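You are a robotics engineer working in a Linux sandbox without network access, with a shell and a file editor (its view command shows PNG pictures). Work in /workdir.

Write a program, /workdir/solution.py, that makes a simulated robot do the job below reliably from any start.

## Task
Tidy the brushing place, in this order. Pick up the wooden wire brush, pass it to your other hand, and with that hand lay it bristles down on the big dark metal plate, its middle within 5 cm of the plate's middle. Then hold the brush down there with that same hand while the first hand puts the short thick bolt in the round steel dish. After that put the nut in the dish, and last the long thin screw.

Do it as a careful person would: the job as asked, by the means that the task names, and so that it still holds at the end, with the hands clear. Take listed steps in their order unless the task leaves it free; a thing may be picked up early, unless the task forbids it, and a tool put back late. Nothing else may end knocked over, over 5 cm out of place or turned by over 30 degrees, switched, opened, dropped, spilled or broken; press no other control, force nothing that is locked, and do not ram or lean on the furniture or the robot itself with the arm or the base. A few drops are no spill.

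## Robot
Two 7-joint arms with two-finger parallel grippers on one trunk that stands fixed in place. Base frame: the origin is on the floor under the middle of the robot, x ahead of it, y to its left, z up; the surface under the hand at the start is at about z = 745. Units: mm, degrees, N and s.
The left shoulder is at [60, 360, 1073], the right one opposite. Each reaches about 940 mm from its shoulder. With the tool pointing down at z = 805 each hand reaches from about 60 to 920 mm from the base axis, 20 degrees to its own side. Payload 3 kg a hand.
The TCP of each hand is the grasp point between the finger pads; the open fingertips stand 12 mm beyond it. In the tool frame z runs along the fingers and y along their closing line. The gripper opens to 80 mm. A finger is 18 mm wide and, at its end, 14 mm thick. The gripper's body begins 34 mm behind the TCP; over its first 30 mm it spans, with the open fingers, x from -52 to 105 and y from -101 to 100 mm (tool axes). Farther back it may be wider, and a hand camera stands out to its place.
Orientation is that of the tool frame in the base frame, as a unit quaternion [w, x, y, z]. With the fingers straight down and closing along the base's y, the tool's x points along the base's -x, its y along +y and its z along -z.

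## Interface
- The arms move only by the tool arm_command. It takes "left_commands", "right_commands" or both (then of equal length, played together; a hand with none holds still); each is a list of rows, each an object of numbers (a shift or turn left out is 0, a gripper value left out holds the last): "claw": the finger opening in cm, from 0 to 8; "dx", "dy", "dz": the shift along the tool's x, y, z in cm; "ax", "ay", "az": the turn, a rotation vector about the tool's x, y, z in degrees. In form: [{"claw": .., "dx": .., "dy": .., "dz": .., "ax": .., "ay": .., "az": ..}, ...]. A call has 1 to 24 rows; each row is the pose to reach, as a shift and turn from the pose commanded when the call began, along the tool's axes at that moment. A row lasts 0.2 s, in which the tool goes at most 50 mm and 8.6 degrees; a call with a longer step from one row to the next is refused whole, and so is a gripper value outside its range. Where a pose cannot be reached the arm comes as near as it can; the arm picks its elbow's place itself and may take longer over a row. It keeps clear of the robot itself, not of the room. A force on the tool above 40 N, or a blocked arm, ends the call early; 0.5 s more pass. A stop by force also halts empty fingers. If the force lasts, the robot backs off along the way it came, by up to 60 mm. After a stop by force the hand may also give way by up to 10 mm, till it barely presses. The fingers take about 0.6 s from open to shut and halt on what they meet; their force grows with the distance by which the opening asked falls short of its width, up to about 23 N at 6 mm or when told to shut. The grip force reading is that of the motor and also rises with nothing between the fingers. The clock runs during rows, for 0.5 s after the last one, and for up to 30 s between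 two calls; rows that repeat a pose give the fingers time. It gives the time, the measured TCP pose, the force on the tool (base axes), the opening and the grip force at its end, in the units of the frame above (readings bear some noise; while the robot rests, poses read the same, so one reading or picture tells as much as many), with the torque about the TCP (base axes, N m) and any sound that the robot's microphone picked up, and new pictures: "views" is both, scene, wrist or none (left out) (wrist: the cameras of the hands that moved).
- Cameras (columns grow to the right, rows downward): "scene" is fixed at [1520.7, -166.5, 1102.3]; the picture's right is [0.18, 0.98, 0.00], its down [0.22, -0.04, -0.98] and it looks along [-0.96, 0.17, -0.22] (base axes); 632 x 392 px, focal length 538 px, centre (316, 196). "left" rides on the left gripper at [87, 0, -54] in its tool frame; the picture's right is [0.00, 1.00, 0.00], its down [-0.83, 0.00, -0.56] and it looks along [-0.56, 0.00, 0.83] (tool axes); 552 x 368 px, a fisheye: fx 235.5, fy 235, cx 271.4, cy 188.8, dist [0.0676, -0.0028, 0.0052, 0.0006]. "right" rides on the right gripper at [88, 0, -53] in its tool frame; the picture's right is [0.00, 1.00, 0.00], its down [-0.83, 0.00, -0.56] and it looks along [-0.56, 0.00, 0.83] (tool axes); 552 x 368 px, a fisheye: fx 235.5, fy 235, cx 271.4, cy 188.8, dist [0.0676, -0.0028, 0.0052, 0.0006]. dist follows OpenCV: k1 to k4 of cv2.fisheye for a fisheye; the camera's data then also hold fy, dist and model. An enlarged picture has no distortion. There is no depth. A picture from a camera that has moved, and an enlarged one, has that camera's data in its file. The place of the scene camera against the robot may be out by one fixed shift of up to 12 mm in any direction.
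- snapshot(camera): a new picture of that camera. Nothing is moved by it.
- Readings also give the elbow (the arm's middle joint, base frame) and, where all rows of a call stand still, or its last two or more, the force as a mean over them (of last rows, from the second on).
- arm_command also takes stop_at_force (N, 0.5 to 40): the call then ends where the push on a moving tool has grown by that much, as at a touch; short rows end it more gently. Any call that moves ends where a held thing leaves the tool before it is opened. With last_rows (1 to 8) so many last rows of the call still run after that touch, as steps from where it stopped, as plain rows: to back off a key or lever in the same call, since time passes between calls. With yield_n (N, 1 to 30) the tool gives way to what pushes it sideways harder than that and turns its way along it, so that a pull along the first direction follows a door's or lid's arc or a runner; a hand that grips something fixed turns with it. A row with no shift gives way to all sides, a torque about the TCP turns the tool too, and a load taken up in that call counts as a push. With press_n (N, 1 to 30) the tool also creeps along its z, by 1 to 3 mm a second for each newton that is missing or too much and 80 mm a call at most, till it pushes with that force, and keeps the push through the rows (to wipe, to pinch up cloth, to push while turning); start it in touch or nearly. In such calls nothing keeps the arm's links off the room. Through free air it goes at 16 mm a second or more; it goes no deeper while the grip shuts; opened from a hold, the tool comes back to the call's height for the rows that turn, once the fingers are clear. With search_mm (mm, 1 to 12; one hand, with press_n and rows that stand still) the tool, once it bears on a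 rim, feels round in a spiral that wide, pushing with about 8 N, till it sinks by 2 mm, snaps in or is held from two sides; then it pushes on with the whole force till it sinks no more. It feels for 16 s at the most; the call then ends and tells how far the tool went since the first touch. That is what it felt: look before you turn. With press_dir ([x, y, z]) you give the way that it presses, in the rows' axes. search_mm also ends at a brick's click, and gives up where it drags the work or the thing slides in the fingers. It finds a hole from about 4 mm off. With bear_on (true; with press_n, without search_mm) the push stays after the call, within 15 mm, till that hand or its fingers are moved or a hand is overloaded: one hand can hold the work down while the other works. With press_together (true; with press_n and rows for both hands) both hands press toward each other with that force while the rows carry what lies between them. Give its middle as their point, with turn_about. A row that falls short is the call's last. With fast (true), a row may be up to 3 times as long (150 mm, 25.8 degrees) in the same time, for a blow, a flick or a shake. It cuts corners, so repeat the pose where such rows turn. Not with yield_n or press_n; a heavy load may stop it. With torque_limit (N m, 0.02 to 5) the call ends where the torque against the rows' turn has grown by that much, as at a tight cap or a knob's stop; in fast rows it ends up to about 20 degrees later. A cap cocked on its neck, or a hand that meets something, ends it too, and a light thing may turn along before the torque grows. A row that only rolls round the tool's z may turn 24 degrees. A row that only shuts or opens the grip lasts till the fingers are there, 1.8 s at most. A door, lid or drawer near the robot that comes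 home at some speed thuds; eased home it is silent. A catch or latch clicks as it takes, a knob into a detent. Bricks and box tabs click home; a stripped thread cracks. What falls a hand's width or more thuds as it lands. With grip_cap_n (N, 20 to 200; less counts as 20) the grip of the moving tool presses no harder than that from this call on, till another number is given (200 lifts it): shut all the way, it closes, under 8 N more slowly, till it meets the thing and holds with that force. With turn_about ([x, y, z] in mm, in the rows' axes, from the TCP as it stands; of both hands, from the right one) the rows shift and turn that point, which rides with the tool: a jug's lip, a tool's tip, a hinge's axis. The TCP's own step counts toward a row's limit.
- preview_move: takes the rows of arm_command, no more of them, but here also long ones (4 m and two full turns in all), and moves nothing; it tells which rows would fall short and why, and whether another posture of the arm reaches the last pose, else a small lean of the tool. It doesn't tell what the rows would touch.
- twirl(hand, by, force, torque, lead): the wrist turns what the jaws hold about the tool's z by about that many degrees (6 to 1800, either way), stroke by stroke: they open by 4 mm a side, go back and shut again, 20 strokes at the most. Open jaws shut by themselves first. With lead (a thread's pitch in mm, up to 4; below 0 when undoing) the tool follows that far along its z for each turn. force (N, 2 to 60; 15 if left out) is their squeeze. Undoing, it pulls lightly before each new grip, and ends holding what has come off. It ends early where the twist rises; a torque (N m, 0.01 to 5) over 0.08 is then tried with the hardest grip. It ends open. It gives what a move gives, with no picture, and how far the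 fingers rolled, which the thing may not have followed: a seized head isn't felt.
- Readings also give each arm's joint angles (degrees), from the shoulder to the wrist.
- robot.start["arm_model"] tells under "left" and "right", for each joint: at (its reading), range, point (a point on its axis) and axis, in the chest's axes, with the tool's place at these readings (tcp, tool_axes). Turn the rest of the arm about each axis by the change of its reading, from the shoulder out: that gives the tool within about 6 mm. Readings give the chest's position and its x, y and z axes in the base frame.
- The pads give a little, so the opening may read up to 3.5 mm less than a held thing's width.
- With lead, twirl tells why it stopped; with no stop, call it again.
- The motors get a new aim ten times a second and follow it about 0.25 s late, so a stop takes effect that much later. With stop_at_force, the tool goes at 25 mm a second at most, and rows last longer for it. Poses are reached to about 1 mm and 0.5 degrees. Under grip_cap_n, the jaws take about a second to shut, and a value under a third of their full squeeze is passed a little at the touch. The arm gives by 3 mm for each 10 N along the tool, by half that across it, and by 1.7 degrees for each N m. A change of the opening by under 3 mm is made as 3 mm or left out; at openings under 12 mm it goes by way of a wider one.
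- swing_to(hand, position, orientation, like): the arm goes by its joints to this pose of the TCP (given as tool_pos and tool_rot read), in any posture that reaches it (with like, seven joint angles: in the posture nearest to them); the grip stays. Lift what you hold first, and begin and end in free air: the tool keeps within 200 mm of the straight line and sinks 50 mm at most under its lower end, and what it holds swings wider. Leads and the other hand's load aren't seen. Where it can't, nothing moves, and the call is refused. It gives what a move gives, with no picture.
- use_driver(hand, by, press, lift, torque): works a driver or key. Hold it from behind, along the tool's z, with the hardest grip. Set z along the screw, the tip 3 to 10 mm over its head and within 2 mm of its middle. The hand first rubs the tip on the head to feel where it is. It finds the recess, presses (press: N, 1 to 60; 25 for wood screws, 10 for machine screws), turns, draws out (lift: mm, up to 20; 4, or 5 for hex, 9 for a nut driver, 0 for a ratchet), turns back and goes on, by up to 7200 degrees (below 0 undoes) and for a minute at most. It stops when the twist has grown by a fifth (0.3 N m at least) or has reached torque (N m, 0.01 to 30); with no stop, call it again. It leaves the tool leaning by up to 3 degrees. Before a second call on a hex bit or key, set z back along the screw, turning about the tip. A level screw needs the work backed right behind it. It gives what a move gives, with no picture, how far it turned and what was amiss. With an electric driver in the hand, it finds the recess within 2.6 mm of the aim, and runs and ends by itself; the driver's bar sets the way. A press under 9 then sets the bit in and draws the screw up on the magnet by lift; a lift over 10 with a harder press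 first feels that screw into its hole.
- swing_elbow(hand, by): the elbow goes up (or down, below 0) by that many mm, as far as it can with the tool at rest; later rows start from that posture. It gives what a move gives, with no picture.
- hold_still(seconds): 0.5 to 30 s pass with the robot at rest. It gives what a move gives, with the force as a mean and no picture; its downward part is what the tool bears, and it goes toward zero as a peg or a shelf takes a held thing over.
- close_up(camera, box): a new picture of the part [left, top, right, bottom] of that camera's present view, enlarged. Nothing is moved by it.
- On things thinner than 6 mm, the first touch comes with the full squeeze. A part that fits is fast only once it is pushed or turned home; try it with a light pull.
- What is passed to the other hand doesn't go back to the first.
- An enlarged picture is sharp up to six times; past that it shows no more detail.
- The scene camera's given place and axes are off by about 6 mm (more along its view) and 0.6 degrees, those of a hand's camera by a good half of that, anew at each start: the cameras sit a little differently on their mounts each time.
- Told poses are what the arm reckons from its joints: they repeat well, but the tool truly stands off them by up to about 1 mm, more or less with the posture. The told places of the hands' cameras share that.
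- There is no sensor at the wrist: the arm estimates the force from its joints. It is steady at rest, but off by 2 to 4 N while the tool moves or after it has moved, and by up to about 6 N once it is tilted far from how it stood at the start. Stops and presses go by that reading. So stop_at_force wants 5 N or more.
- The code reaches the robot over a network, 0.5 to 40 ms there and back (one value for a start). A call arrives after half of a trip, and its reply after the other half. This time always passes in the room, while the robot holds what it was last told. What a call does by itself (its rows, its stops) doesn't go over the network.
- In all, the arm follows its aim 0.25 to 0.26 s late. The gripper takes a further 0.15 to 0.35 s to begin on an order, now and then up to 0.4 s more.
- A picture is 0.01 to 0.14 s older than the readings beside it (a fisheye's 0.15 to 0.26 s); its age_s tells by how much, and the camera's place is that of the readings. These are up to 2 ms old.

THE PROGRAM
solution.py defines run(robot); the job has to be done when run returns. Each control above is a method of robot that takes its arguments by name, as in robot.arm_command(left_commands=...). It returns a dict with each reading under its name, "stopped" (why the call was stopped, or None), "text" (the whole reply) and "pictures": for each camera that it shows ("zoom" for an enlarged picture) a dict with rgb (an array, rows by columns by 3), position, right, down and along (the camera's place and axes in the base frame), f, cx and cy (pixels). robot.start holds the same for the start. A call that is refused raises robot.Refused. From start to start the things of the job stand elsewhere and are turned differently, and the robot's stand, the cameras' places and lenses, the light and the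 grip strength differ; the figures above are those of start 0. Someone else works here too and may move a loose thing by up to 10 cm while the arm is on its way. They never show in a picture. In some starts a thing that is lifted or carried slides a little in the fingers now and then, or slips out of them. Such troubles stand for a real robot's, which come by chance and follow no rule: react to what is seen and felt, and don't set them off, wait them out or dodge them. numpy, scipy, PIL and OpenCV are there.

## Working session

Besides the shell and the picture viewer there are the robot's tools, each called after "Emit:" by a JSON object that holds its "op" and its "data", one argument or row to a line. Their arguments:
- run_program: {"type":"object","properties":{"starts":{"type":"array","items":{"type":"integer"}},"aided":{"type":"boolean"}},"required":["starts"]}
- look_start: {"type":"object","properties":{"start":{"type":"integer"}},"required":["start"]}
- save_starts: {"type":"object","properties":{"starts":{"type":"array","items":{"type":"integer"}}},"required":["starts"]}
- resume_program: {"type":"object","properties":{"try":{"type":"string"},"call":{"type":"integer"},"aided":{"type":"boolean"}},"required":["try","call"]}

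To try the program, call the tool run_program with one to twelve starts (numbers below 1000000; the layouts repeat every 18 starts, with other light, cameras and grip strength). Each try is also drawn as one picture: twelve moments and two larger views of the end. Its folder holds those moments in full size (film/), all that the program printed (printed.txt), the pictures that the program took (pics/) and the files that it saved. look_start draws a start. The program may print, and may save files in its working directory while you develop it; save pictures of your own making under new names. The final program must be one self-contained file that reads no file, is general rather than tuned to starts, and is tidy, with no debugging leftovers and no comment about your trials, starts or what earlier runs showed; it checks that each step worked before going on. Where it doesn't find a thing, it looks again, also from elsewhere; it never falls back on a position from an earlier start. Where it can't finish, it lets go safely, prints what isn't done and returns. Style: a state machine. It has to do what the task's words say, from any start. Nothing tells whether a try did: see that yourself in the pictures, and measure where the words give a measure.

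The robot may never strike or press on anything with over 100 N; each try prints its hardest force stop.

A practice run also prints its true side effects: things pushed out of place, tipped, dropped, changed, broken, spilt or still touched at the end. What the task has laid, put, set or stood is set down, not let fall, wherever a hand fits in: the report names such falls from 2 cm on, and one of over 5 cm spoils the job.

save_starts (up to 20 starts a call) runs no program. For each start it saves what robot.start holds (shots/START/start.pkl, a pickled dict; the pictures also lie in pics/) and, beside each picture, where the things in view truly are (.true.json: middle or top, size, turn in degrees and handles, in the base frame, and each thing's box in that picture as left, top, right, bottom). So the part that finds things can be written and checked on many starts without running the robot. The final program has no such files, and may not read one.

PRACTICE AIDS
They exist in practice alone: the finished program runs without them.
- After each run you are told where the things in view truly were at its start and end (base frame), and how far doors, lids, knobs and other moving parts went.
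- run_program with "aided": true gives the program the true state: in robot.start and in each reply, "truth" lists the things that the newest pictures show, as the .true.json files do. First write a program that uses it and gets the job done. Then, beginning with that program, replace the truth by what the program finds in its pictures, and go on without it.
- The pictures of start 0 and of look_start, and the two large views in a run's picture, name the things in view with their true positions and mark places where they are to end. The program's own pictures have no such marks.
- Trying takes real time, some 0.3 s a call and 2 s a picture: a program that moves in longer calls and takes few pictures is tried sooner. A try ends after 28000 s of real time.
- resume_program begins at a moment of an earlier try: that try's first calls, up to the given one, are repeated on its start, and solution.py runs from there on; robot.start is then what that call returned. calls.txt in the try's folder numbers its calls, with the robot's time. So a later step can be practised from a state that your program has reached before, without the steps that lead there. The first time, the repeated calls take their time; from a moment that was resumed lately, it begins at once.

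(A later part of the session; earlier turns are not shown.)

View /workdir/runs/029_start100/film.png

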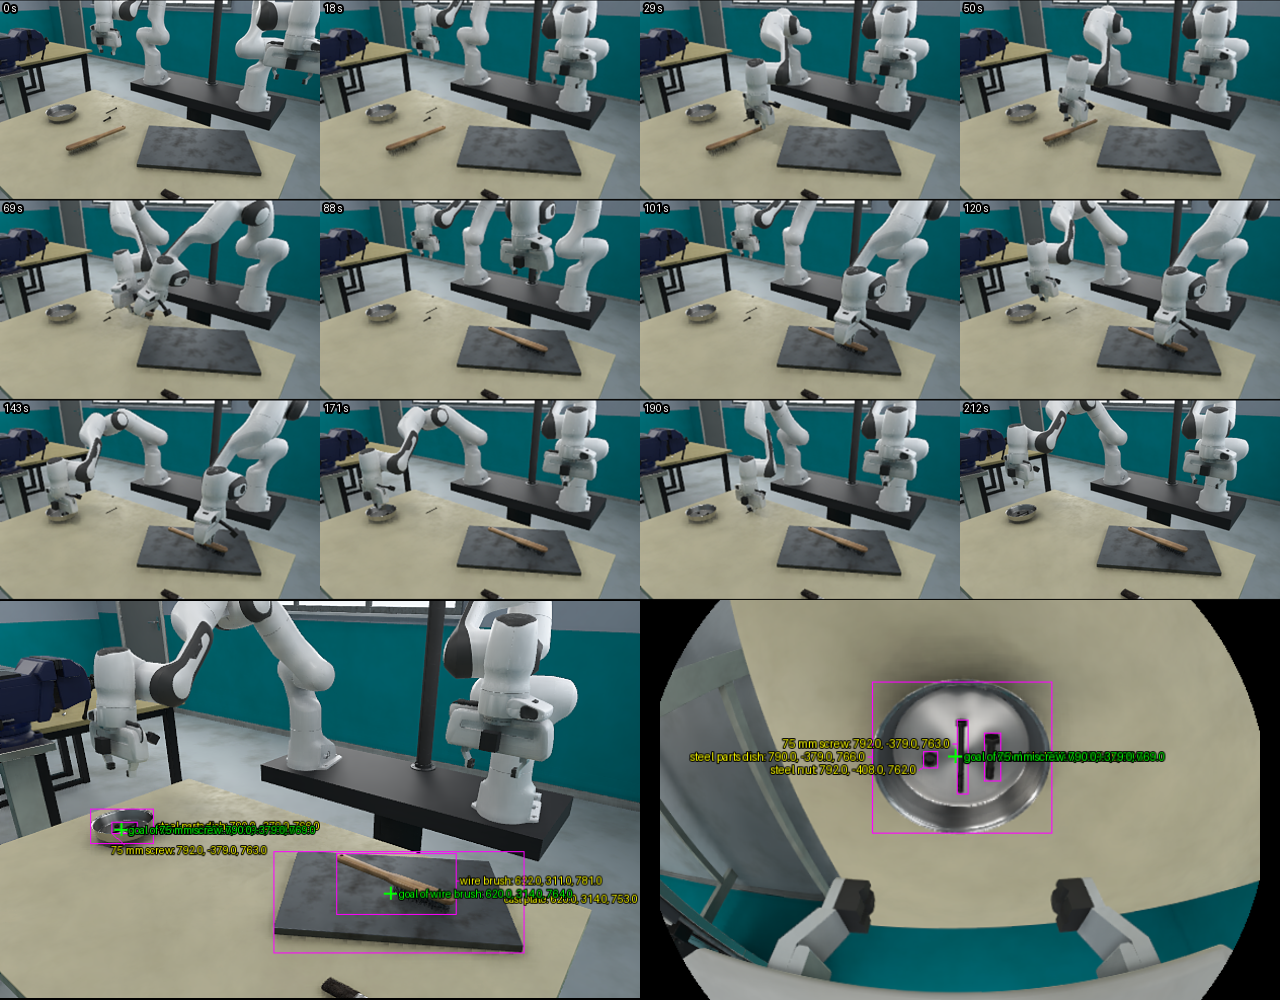

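View /workdir/runs/029_start104/film.png

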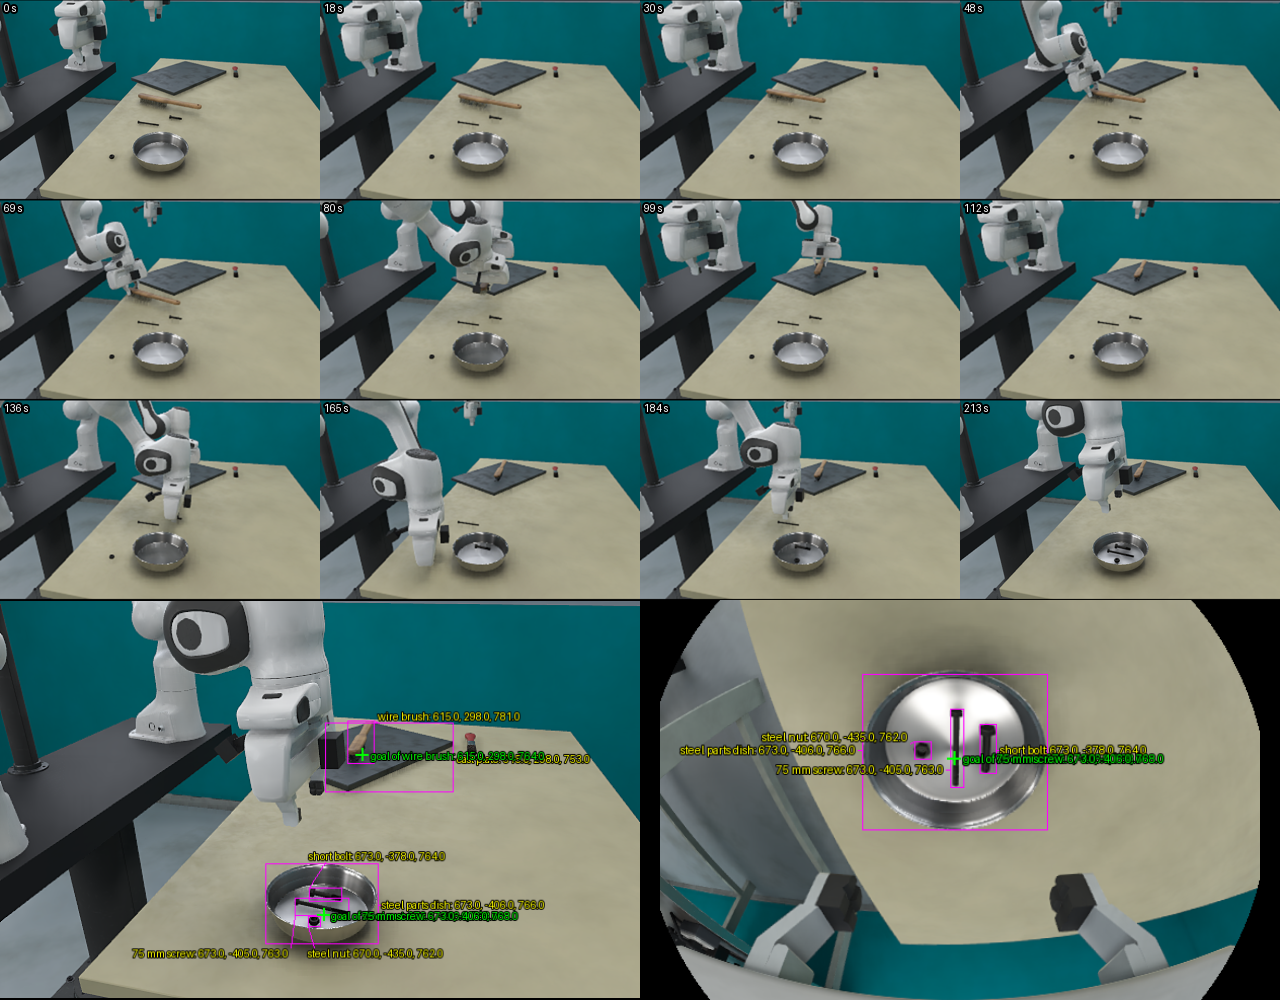

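Emit:
{"op": "run_program", "data": {
  "starts": [112,113,114,115,116,117,118,119,120,121,122,123],
  "aided": false
}}

```text
start 112: the program ran to its end; ended at 210 s after 135 calls; force stops 0; side effects: none; picture: runs/030_start112/film.png
truly, at the start (base frame, mm): wire brush middle [845.0, -71.0, 765.0], turned 4.0 degrees; cast plate middle [557.0, 252.0, 753.0], turned 21.0 degrees; short bolt middle [622.0, -220.0, 750.0], turned -90.0 degrees; steel parts dish middle [839.0, -267.0, 766.0], turned -68.0 degrees; steel nut middle [480.0, -144.0, 748.0], turned -157.0 degrees; 75 mm screw middle [538.0, -280.0, 749.0], turned -90.0 degrees
truly, at the end (base frame, mm): wire brush middle [555.0, 249.0, 781.0], turned 90.0 degrees; cast plate middle [557.0, 252.0, 753.0], turned 21.0 degrees; short bolt middle [821.0, -242.0, 764.0], turned -81.0 degrees; steel parts dish middle [839.0, -267.0, 766.0], turned -68.0 degrees; steel nut middle [831.0, -297.0, 762.0], turned 163.0 degrees; 75 mm screw middle [824.0, -269.0, 763.0], turned -83.0 degrees
The brush stands on the plate; the bolt, the nut and the screw lie in the dish.

start 113: the program ran to its end; ended at 177 s after 118 calls; force stops 0; side effects: none; picture: runs/030_start113/film.png
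truly, at the start (base frame, mm): wire brush middle [737.0, 35.0, 765.0], turned 5.0 degrees; cast plate middle [566.0, 348.0, 753.0], turned 98.0 degrees; short bolt middle [622.0, -120.0, 750.0], turned -90.0 degrees; steel parts dish middle [809.0, -319.0, 766.0], turned 45.0 degrees; steel nut middle [570.0, -130.0, 748.0], turned -179.0 degrees; 75 mm screw middle [538.0, -180.0, 749.0], turned -90.0 degrees; grease brush middle [850.0, 480.0, 753.0], turned -90.0 degrees
truly, at the end (base frame, mm): wire brush middle [566.0, 347.0, 781.0], turned 90.0 degrees; cast plate middle [566.0, 348.0, 753.0], turned 98.0 degrees; short bolt middle [807.0, -291.0, 764.0], turned -85.0 degrees; steel parts dish middle [809.0, -319.0, 766.0], turned 45.0 degrees; steel nut middle [812.0, -347.0, 762.0], turned 140.0 degrees; 75 mm screw middle [809.0, -319.0, 763.0], turned -87.0 degrees
The brush stands on the plate; the bolt, the nut and the screw lie in the dish.

start 114: the program ran to its end; ended at 195 s after 136 calls; force stops 0; side effects: none; picture: runs/030_start114/film.png
truly, at the start (base frame, mm): wire brush middle [884.0, -202.0, 765.0], turned -165.0 degrees; cast plate middle [634.0, 298.0, 753.0], turned -91.0 degrees; short bolt middle [622.0, -220.0, 750.0], turned -90.0 degrees; steel parts dish middle [766.0, -480.0, 766.0], turned 48.0 degrees; steel nut middle [493.0, -153.0, 748.0], turned 119.0 degrees; 75 mm screw middle [538.0, -280.0, 749.0], turned -90.0 degrees
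truly, at the end (base frame, mm): wire brush middle [632.0, 298.0, 781.0], turned -91.0 degrees; cast plate middle [634.0, 298.0, 753.0], turned -91.0 degrees; short bolt middle [770.0, -453.0, 764.0], turned -98.0 degrees; steel parts dish middle [766.0, -480.0, 766.0], turned 48.0 degrees; steel nut middle [761.0, -509.0, 762.0], turned 50.0 degrees; 75 mm screw middle [765.0, -481.0, 763.0], turned -100.0 degrees
While gripping a part: the bolt is no longer where it was seen
The brush stands on the plate; the bolt, the nut and the screw lie in the dish.

start 115: the program ran to its end; ended at 177 s after 119 calls; force stops 0; side effects: none; picture: runs/030_start115/film.png
truly, at the start (base frame, mm): wire brush middle [569.0, -154.0, 765.0], turned -10.0 degrees; cast plate middle [518.0, 208.0, 753.0], turned 88.0 degrees; short bolt middle [622.0, -220.0, 750.0], turned -90.0 degrees; steel parts dish middle [862.0, -460.0, 766.0], turned -169.0 degrees; steel nut middle [619.0, -418.0, 748.0], turned 169.0 degrees; 75 mm screw middle [538.0, -280.0, 749.0], turned -90.0 degrees
truly, at the end (base frame, mm): wire brush middle [522.0, 203.0, 781.0], turned 90.0 degrees; cast plate middle [518.0, 208.0, 753.0], turned 87.0 degrees; short bolt middle [845.0, -430.0, 764.0], turned -95.0 degrees; steel parts dish middle [862.0, -460.0, 766.0], turned -169.0 degrees; steel nut middle [837.0, -486.0, 762.0], turned 139.0 degrees; 75 mm screw middle [854.0, -461.0, 763.0], turned -97.0 degrees
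The brush stands on the plate; the bolt, the nut and the screw lie in the dish.

start 116: the program ran to its end; ended at 207 s after 131 calls; force stops 0; side effects: none; picture: runs/030_start116/film.png
truly, at the start (base frame, mm): wire brush middle [583.0, -40.0, 765.0], turned -11.0 degrees; cast plate middle [875.0, 187.0, 753.0], turned 180.0 degrees; short bolt middle [672.0, -120.0, 750.0], turned -90.0 degrees; steel parts dish middle [814.0, -398.0, 766.0], turned -60.0 degrees; steel nut middle [494.0, -144.0, 748.0], turned 67.0 degrees; 75 mm screw middle [588.0, -180.0, 749.0], turned -90.0 degrees
truly, at the end (base frame, mm): wire brush middle [874.0, 189.0, 781.0], turned 111.0 degrees; cast plate middle [875.0, 187.0, 753.0], turned 180.0 degrees; short bolt middle [814.0, -372.0, 764.0], turned -91.0 degrees; steel parts dish middle [814.0, -398.0, 766.0], turned -60.0 degrees; steel nut middle [812.0, -427.0, 762.0], turned 18.0 degrees; 75 mm screw middle [815.0, -398.0, 763.0], turned -93.0 degrees
While gripping the brush: the brush is no longer where it was seen
The brush stands on the plate; the bolt, the nut and the screw lie in the dish.

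start 117: the program ran to its end; ended at 175 s after 118 calls; force stops 0; side effects: none; picture: runs/030_start117/film.png
truly, at the start (base frame, mm): wire brush middle [650.0, -70.0, 765.0], turned 0.0 degrees; cast plate middle [556.0, 297.0, 753.0], turned 54.0 degrees; short bolt middle [622.0, -170.0, 750.0], turned -90.0 degrees; steel parts dish middle [705.0, -378.0, 766.0], turned -109.0 degrees; steel nut middle [446.0, -162.0, 748.0], turned -61.0 degrees; 75 mm screw middle [538.0, -230.0, 749.0], turned -90.0 degrees
truly, at the end (base frame, mm): wire brush middle [557.0, 297.0, 781.0], turned 91.0 degrees; cast plate middle [556.0, 297.0, 753.0], turned 54.0 degrees; short bolt middle [705.0, -351.0, 764.0], turned -89.0 degrees; steel parts dish middle [705.0, -378.0, 766.0], turned -109.0 degrees; steel nut middle [705.0, -410.0, 762.0], turned -122.0 degrees; 75 mm screw middle [704.0, -381.0, 763.0], turned -92.0 degrees
The brush stands on the plate; the bolt, the nut and the screw lie in the dish.

start 118: the program ran to its end; ended at 198 s after 130 calls; force stops 0; side effects: none; picture: runs/030_start118/film.png
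truly, at the start (base frame, mm): wire brush middle [838.0, -39.0, 765.0], turned -14.0 degrees; cast plate middle [620.0, 314.0, 753.0], turned -59.0 degrees; short bolt middle [672.0, -170.0, 750.0], turned -90.0 degrees; steel parts dish middle [790.0, -379.0, 766.0], turned -30.0 degrees; steel nut middle [442.0, -377.0, 748.0], turned 84.0 degrees; 75 mm screw middle [588.0, -230.0, 749.0], turned -90.0 degrees
truly, at the end (base frame, mm): wire brush middle [622.0, 312.0, 781.0], turned 91.0 degrees; cast plate middle [620.0, 314.0, 753.0], turned -59.0 degrees; short bolt middle [791.0, -352.0, 764.0], turned -89.0 degrees; steel parts dish middle [790.0, -379.0, 766.0], turned -30.0 degrees; steel nut middle [790.0, -409.0, 762.0], turned 56.0 degrees; 75 mm screw middle [790.0, -379.0, 763.0], turned -92.0 degrees
The brush stands on the plate; the bolt, the nut and the screw lie in the dish.

start 119: the program ran to its end; ended at 195 s after 128 calls; force stops 0; side effects: none; picture: runs/030_start119/film.png
truly, at the start (base frame, mm): wire brush middle [413.0, -135.0, 765.0], turned -141.0 degrees; cast plate middle [492.0, 292.0, 753.0], turned 90.0 degrees; short bolt middle [572.0, -220.0, 750.0], turned -90.0 degrees; steel parts dish middle [821.0, -500.0, 766.0], turned 20.0 degrees; steel nut middle [373.0, -269.0, 748.0], turned 63.0 degrees; 75 mm screw middle [488.0, -280.0, 749.0], turned -90.0 degrees
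truly, at the end (base frame, mm): wire brush middle [494.0, 292.0, 781.0], turned -90.0 degrees; cast plate middle [492.0, 292.0, 753.0], turned 90.0 degrees; short bolt middle [820.0, -473.0, 764.0], turned -98.0 degrees; steel parts dish middle [821.0, -500.0, 766.0], turned 20.0 degrees; steel nut middle [810.0, -528.0, 762.0], turned 19.0 degrees; 75 mm screw middle [821.0, -500.0, 763.0], turned -101.0 degrees; grease brush middle [800.0, 380.0, 753.0], turned -90.0 degrees
The brush stands on the plate; the bolt, the nut and the screw lie in the dish.

start 120: the program ran to its end; ended at 175 s after 118 calls; force stops 0; side effects: none; picture: runs/030_start120/film.png
truly, at the start (base frame, mm): wire brush middle [600.0, -70.0, 765.0], turned 0.0 degrees; cast plate middle [633.0, 146.0, 753.0], turned 2.0 degrees; short bolt middle [572.0, -170.0, 750.0], turned -90.0 degrees; steel parts dish middle [777.0, -299.0, 766.0], turned 165.0 degrees; steel nut middle [589.0, -310.0, 748.0], turned 4.0 degrees; 75 mm screw middle [488.0, -230.0, 749.0], turned -90.0 degrees
truly, at the end (base frame, mm): wire brush middle [629.0, 145.0, 781.0], turned 90.0 degrees; cast plate middle [633.0, 146.0, 753.0], turned 2.0 degrees; short bolt middle [775.0, -272.0, 764.0], turned -83.0 degrees; steel parts dish middle [777.0, -299.0, 766.0], turned 165.0 degrees; steel nut middle [779.0, -329.0, 762.0], turned -20.0 degrees; 75 mm screw middle [779.0, -299.0, 763.0], turned -85.0 degrees; grease brush middle [800.0, 430.0, 753.0], turned -90.0 degrees
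The brush stands on the plate; the bolt, the nut and the screw lie in the dish.

start 121: the program ran to its end; ended at 201 s after 131 calls; force stops 0; side effects: none; picture: runs/030_start121/film.png
truly, at the start (base frame, mm): wire brush middle [859.0, -50.0, 765.0], turned 174.0 degrees; cast plate middle [560.0, 368.0, 753.0], turned 105.0 degrees; short bolt middle [622.0, -120.0, 750.0], turned -90.0 degrees; steel parts dish middle [806.0, -327.0, 766.0], turned 158.0 degrees; steel nut middle [449.0, -385.0, 748.0], turned 102.0 degrees; 75 mm screw middle [538.0, -180.0, 749.0], turned -90.0 degrees
truly, at the end (base frame, mm): wire brush middle [559.0, 366.0, 781.0], turned -90.0 degrees; cast plate middle [560.0, 368.0, 753.0], turned 105.0 degrees; short bolt middle [805.0, -300.0, 764.0], turned -85.0 degrees; steel parts dish middle [806.0, -327.0, 766.0], turned 158.0 degrees; steel nut middle [807.0, -357.0, 762.0], turned 76.0 degrees; 75 mm screw middle [807.0, -328.0, 763.0], turned -88.0 degrees
While gripping the brush: the brush is no longer where it was seen
The brush stands on the plate; the bolt, the nut and the screw lie in the dish.

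start 122: the program ran to its end; ended at 169 s after 118 calls; force stops 0; side effects: none; picture: runs/030_start122/film.png
truly, at the start (base frame, mm): wire brush middle [626.0, -87.0, 765.0], turned 166.0 degrees; cast plate middle [615.0, 298.0, 753.0], turned -120.0 degrees; short bolt middle [672.0, -170.0, 750.0], turned -90.0 degrees; steel parts dish middle [673.0, -406.0, 766.0], turned 103.0 degrees; steel nut middle [540.0, -431.0, 748.0], turned 94.0 degrees; 75 mm screw middle [588.0, -230.0, 749.0], turned -90.0 degrees
truly, at the end (base frame, mm): wire brush middle [615.0, 301.0, 781.0], turned -91.0 degrees; cast plate middle [615.0, 298.0, 753.0], turned -120.0 degrees; short bolt middle [673.0, -380.0, 764.0], turned -92.0 degrees; steel parts dish middle [673.0, -406.0, 766.0], turned 103.0 degrees; steel nut middle [670.0, -436.0, 762.0], turned 69.0 degrees; 75 mm screw middle [672.0, -407.0, 763.0], turned -94.0 degrees
The brush stands on the plate; the bolt, the nut and the screw lie in the dish.

start 123: the program ran to its end; ended at 206 s after 143 calls; force stops 0; side effects: none; picture: runs/030_start123/film.png
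truly, at the start (base frame, mm): wire brush middle [700.0, -20.0, 765.0], turned 0.0 degrees; cast plate middle [667.0, 263.0, 753.0], turned -75.0 degrees; short bolt middle [672.0, -120.0, 750.0], turned -90.0 degrees; steel parts dish middle [845.0, -366.0, 766.0], turned 27.0 degrees; steel nut middle [737.0, -82.0, 748.0], turned 34.0 degrees; 75 mm screw middle [588.0, -180.0, 749.0], turned -90.0 degrees
truly, at the end (base frame, mm): wire brush middle [666.0, 263.0, 781.0], turned 89.0 degrees; cast plate middle [667.0, 263.0, 753.0], turned -75.0 degrees; short bolt middle [831.0, -338.0, 764.0], turned -88.0 degrees; steel parts dish middle [845.0, -366.0, 766.0], turned 28.0 degrees; steel nut middle [831.0, -394.0, 762.0], turned -3.0 degrees; 75 mm screw middle [831.0, -365.0, 763.0], turned -88.0 degrees
While putting a part in the dish: stopped in row 3 (right hand): the held thing left the tool
The brush stands on the plate; the bolt, the nut and the screw lie in the dish.
```

View /workdir/runs/030_start123/film.png

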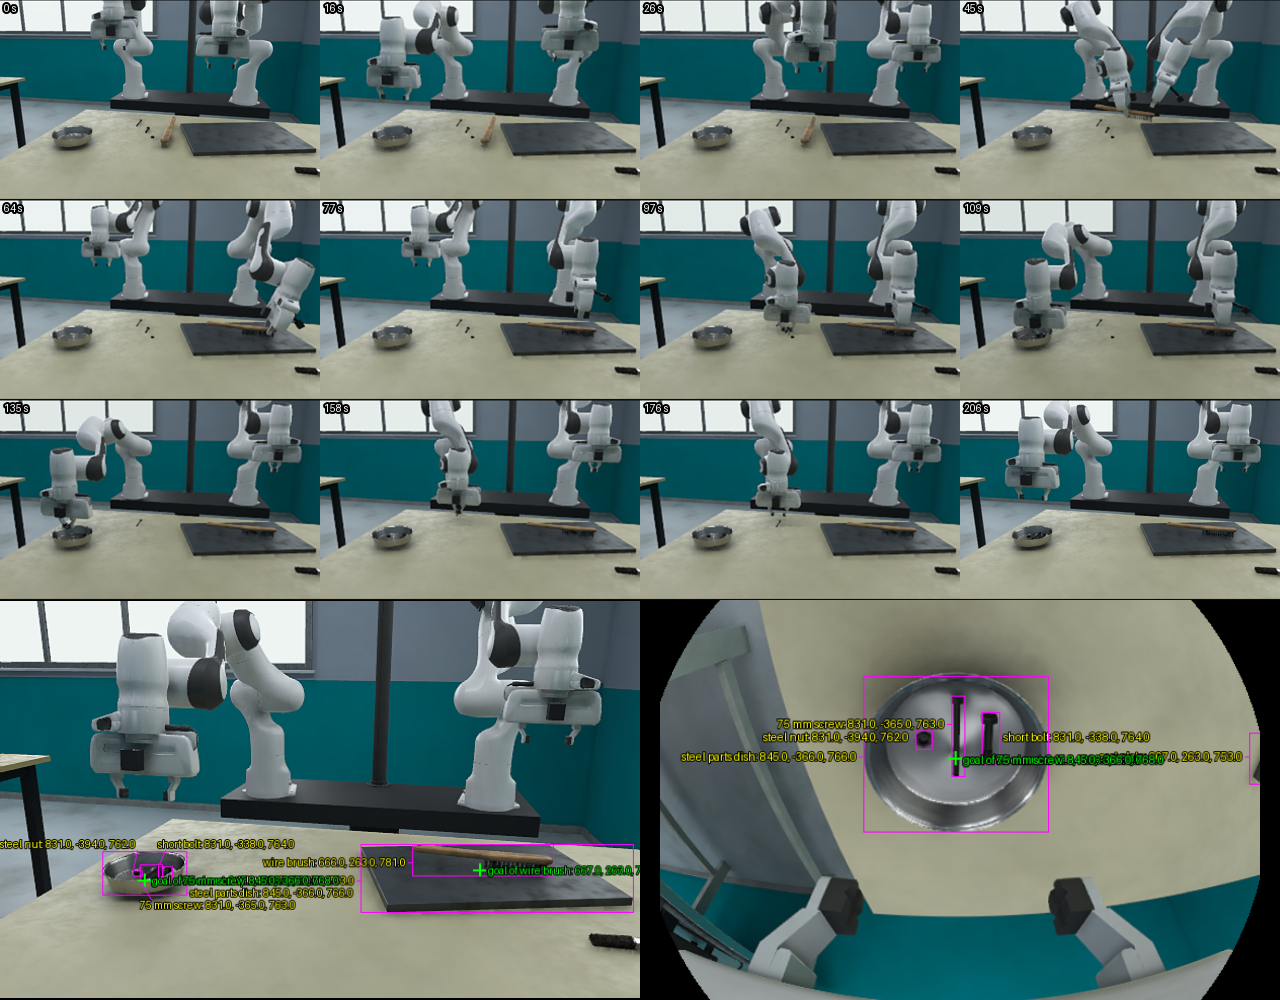

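View /workdir/runs/029_start107/film.png

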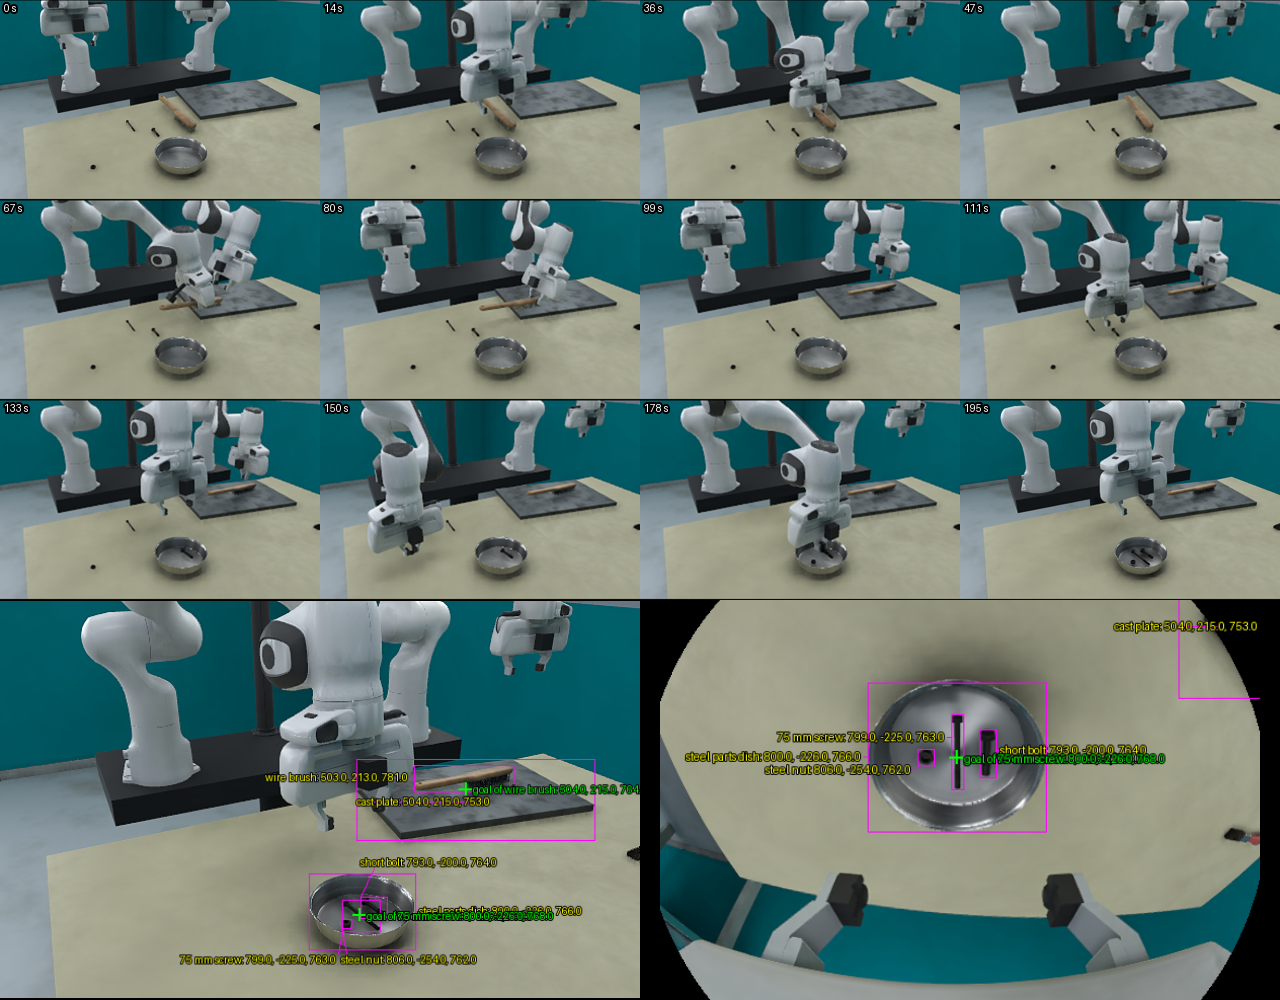

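```bash
cd /workdir && python3 - <<'E'
import cv2,glob,numpy as np
ims=[]
for d in sorted(glob.glob('runs/029_start*'))+sorted(glob.glob('runs/030_start*')):
    im=cv2.imread(d+'/film.png')
    # the last of the twelve moments
    c=im[400:600,960:1280].copy()
    cv2.putText(c,d[-3:],(270,195),cv2.FONT_HERSHEY_SIMPLEX,0.6,(0,0,255),2)
    ims.append(c)
rows=[np.hstack(ims[i:i+4]) for i in range(0,24,4)]
cv2.imwrite('dev/final_ends.png',np.vstack(rows))
E
cmp solution.py dev/good_v3.py && echo same; python3 -m pyflakes solution.py 2>/dev/null | head; sed -n 1,40p solution.py
```

```text
same
"""Tidy the brushing place with two arms.

The first hand, the one on the dish's side, picks up the wire brush and passes it
to the second. That lays it on the plate and holds it down while the first puts
the bolt in the dish; the nut and the screw follow. Everything is found with the
hand cameras, looked at again just before it is touched, and checked afterwards.

Lengths are in mm, angles in degrees and places in the base frame.
"""
import collections
import contextlib
import enum
import itertools
import math

import cv2
import numpy as np
from scipy import ndimage, optimize
from scipy.spatial.transform import Rotation

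# ---------------------------------------------------------------- the things

Look = collections.namedtuple("Look", "distance slant")
Thing = collections.namedtuple("Thing", "name look")
PLATE = Thing("plate", Look(380, 16))
DISH = Thing("dish", Look(210, 32))  # seen more steeply, its floor mirrors the hand
BRUSH = Thing("brush", Look(320, 16))

Part = collections.namedtuple("Part", "name look length thickness seen_lengths dish_side")
BOLT = Part("bolt", Look(200, 16), 45, 8, (33, 60), 1)
NUT = Part("nut", Look(200, 16), 15, 14, (9, 27), -1)
SCREW = Part("screw", Look(200, 16), 75, 5, (62, 92), 0)
PARTS = (BOLT, NUT, SCREW)

BENCH_Z = 745.0
PLATE_HALF, PLATE_Z = np.array([220.0, 145.0]), BENCH_Z + 16
DISH_RADIUS, DISH_RIM_Z = 75.0, BENCH_Z + 42
DISH_FLOOR_RADIUS, DISH_FLOOR_Z = 57.0, BENCH_Z + 14

# The brush's frame lies in its wood, halfway along: x towards the head, z away from the
```

View /workdir/dev/final_ends.png

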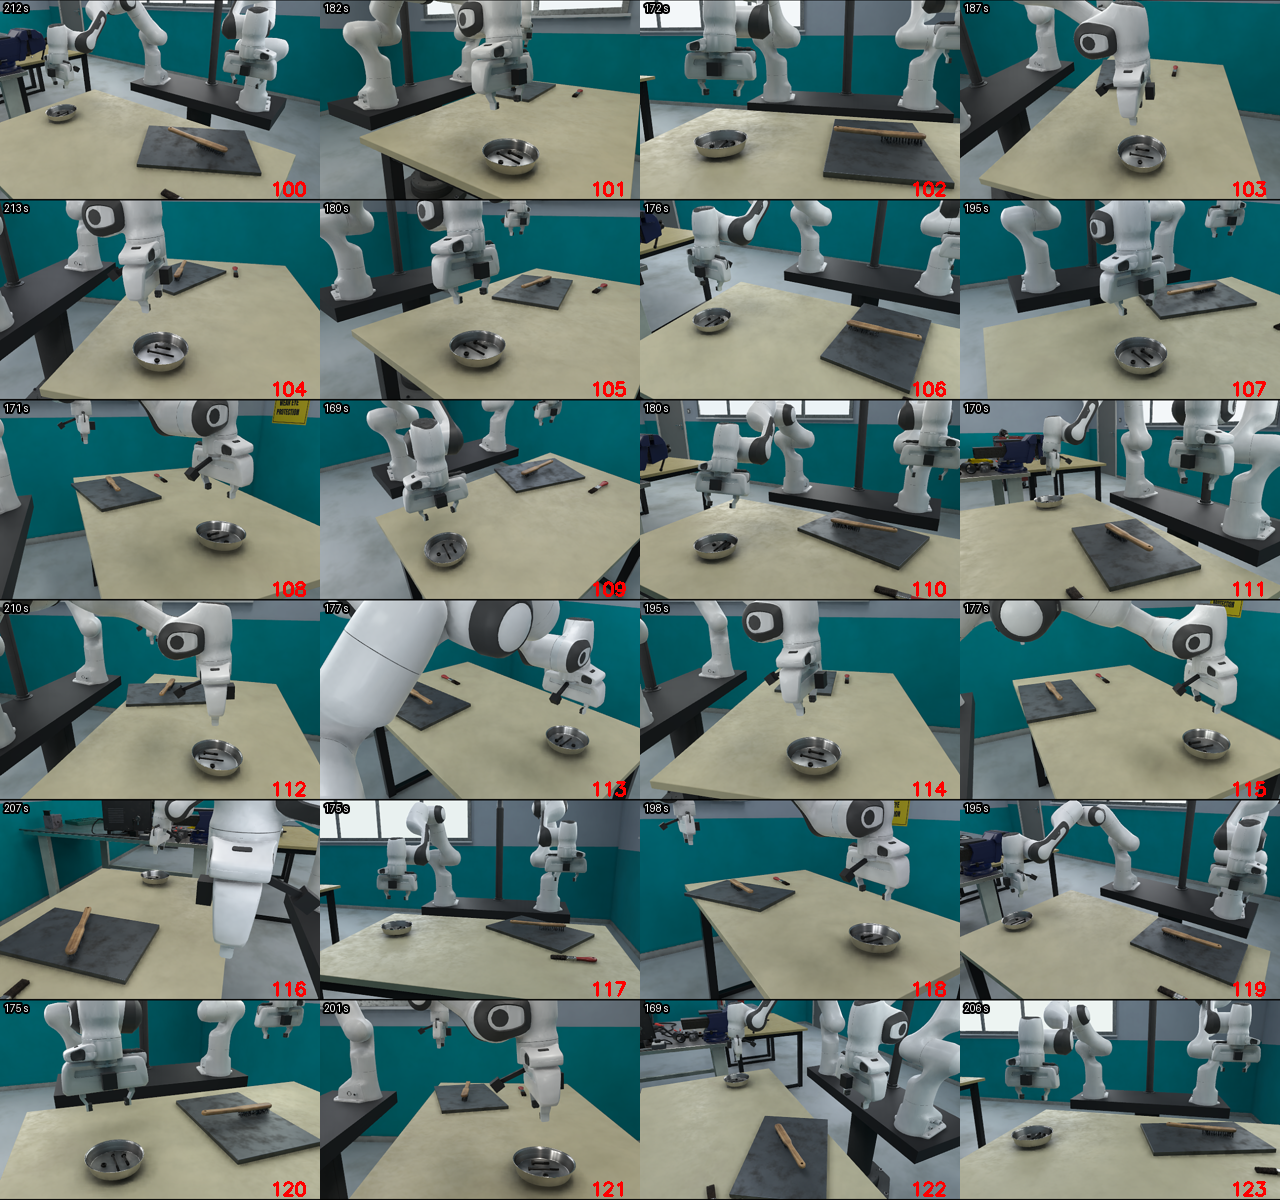

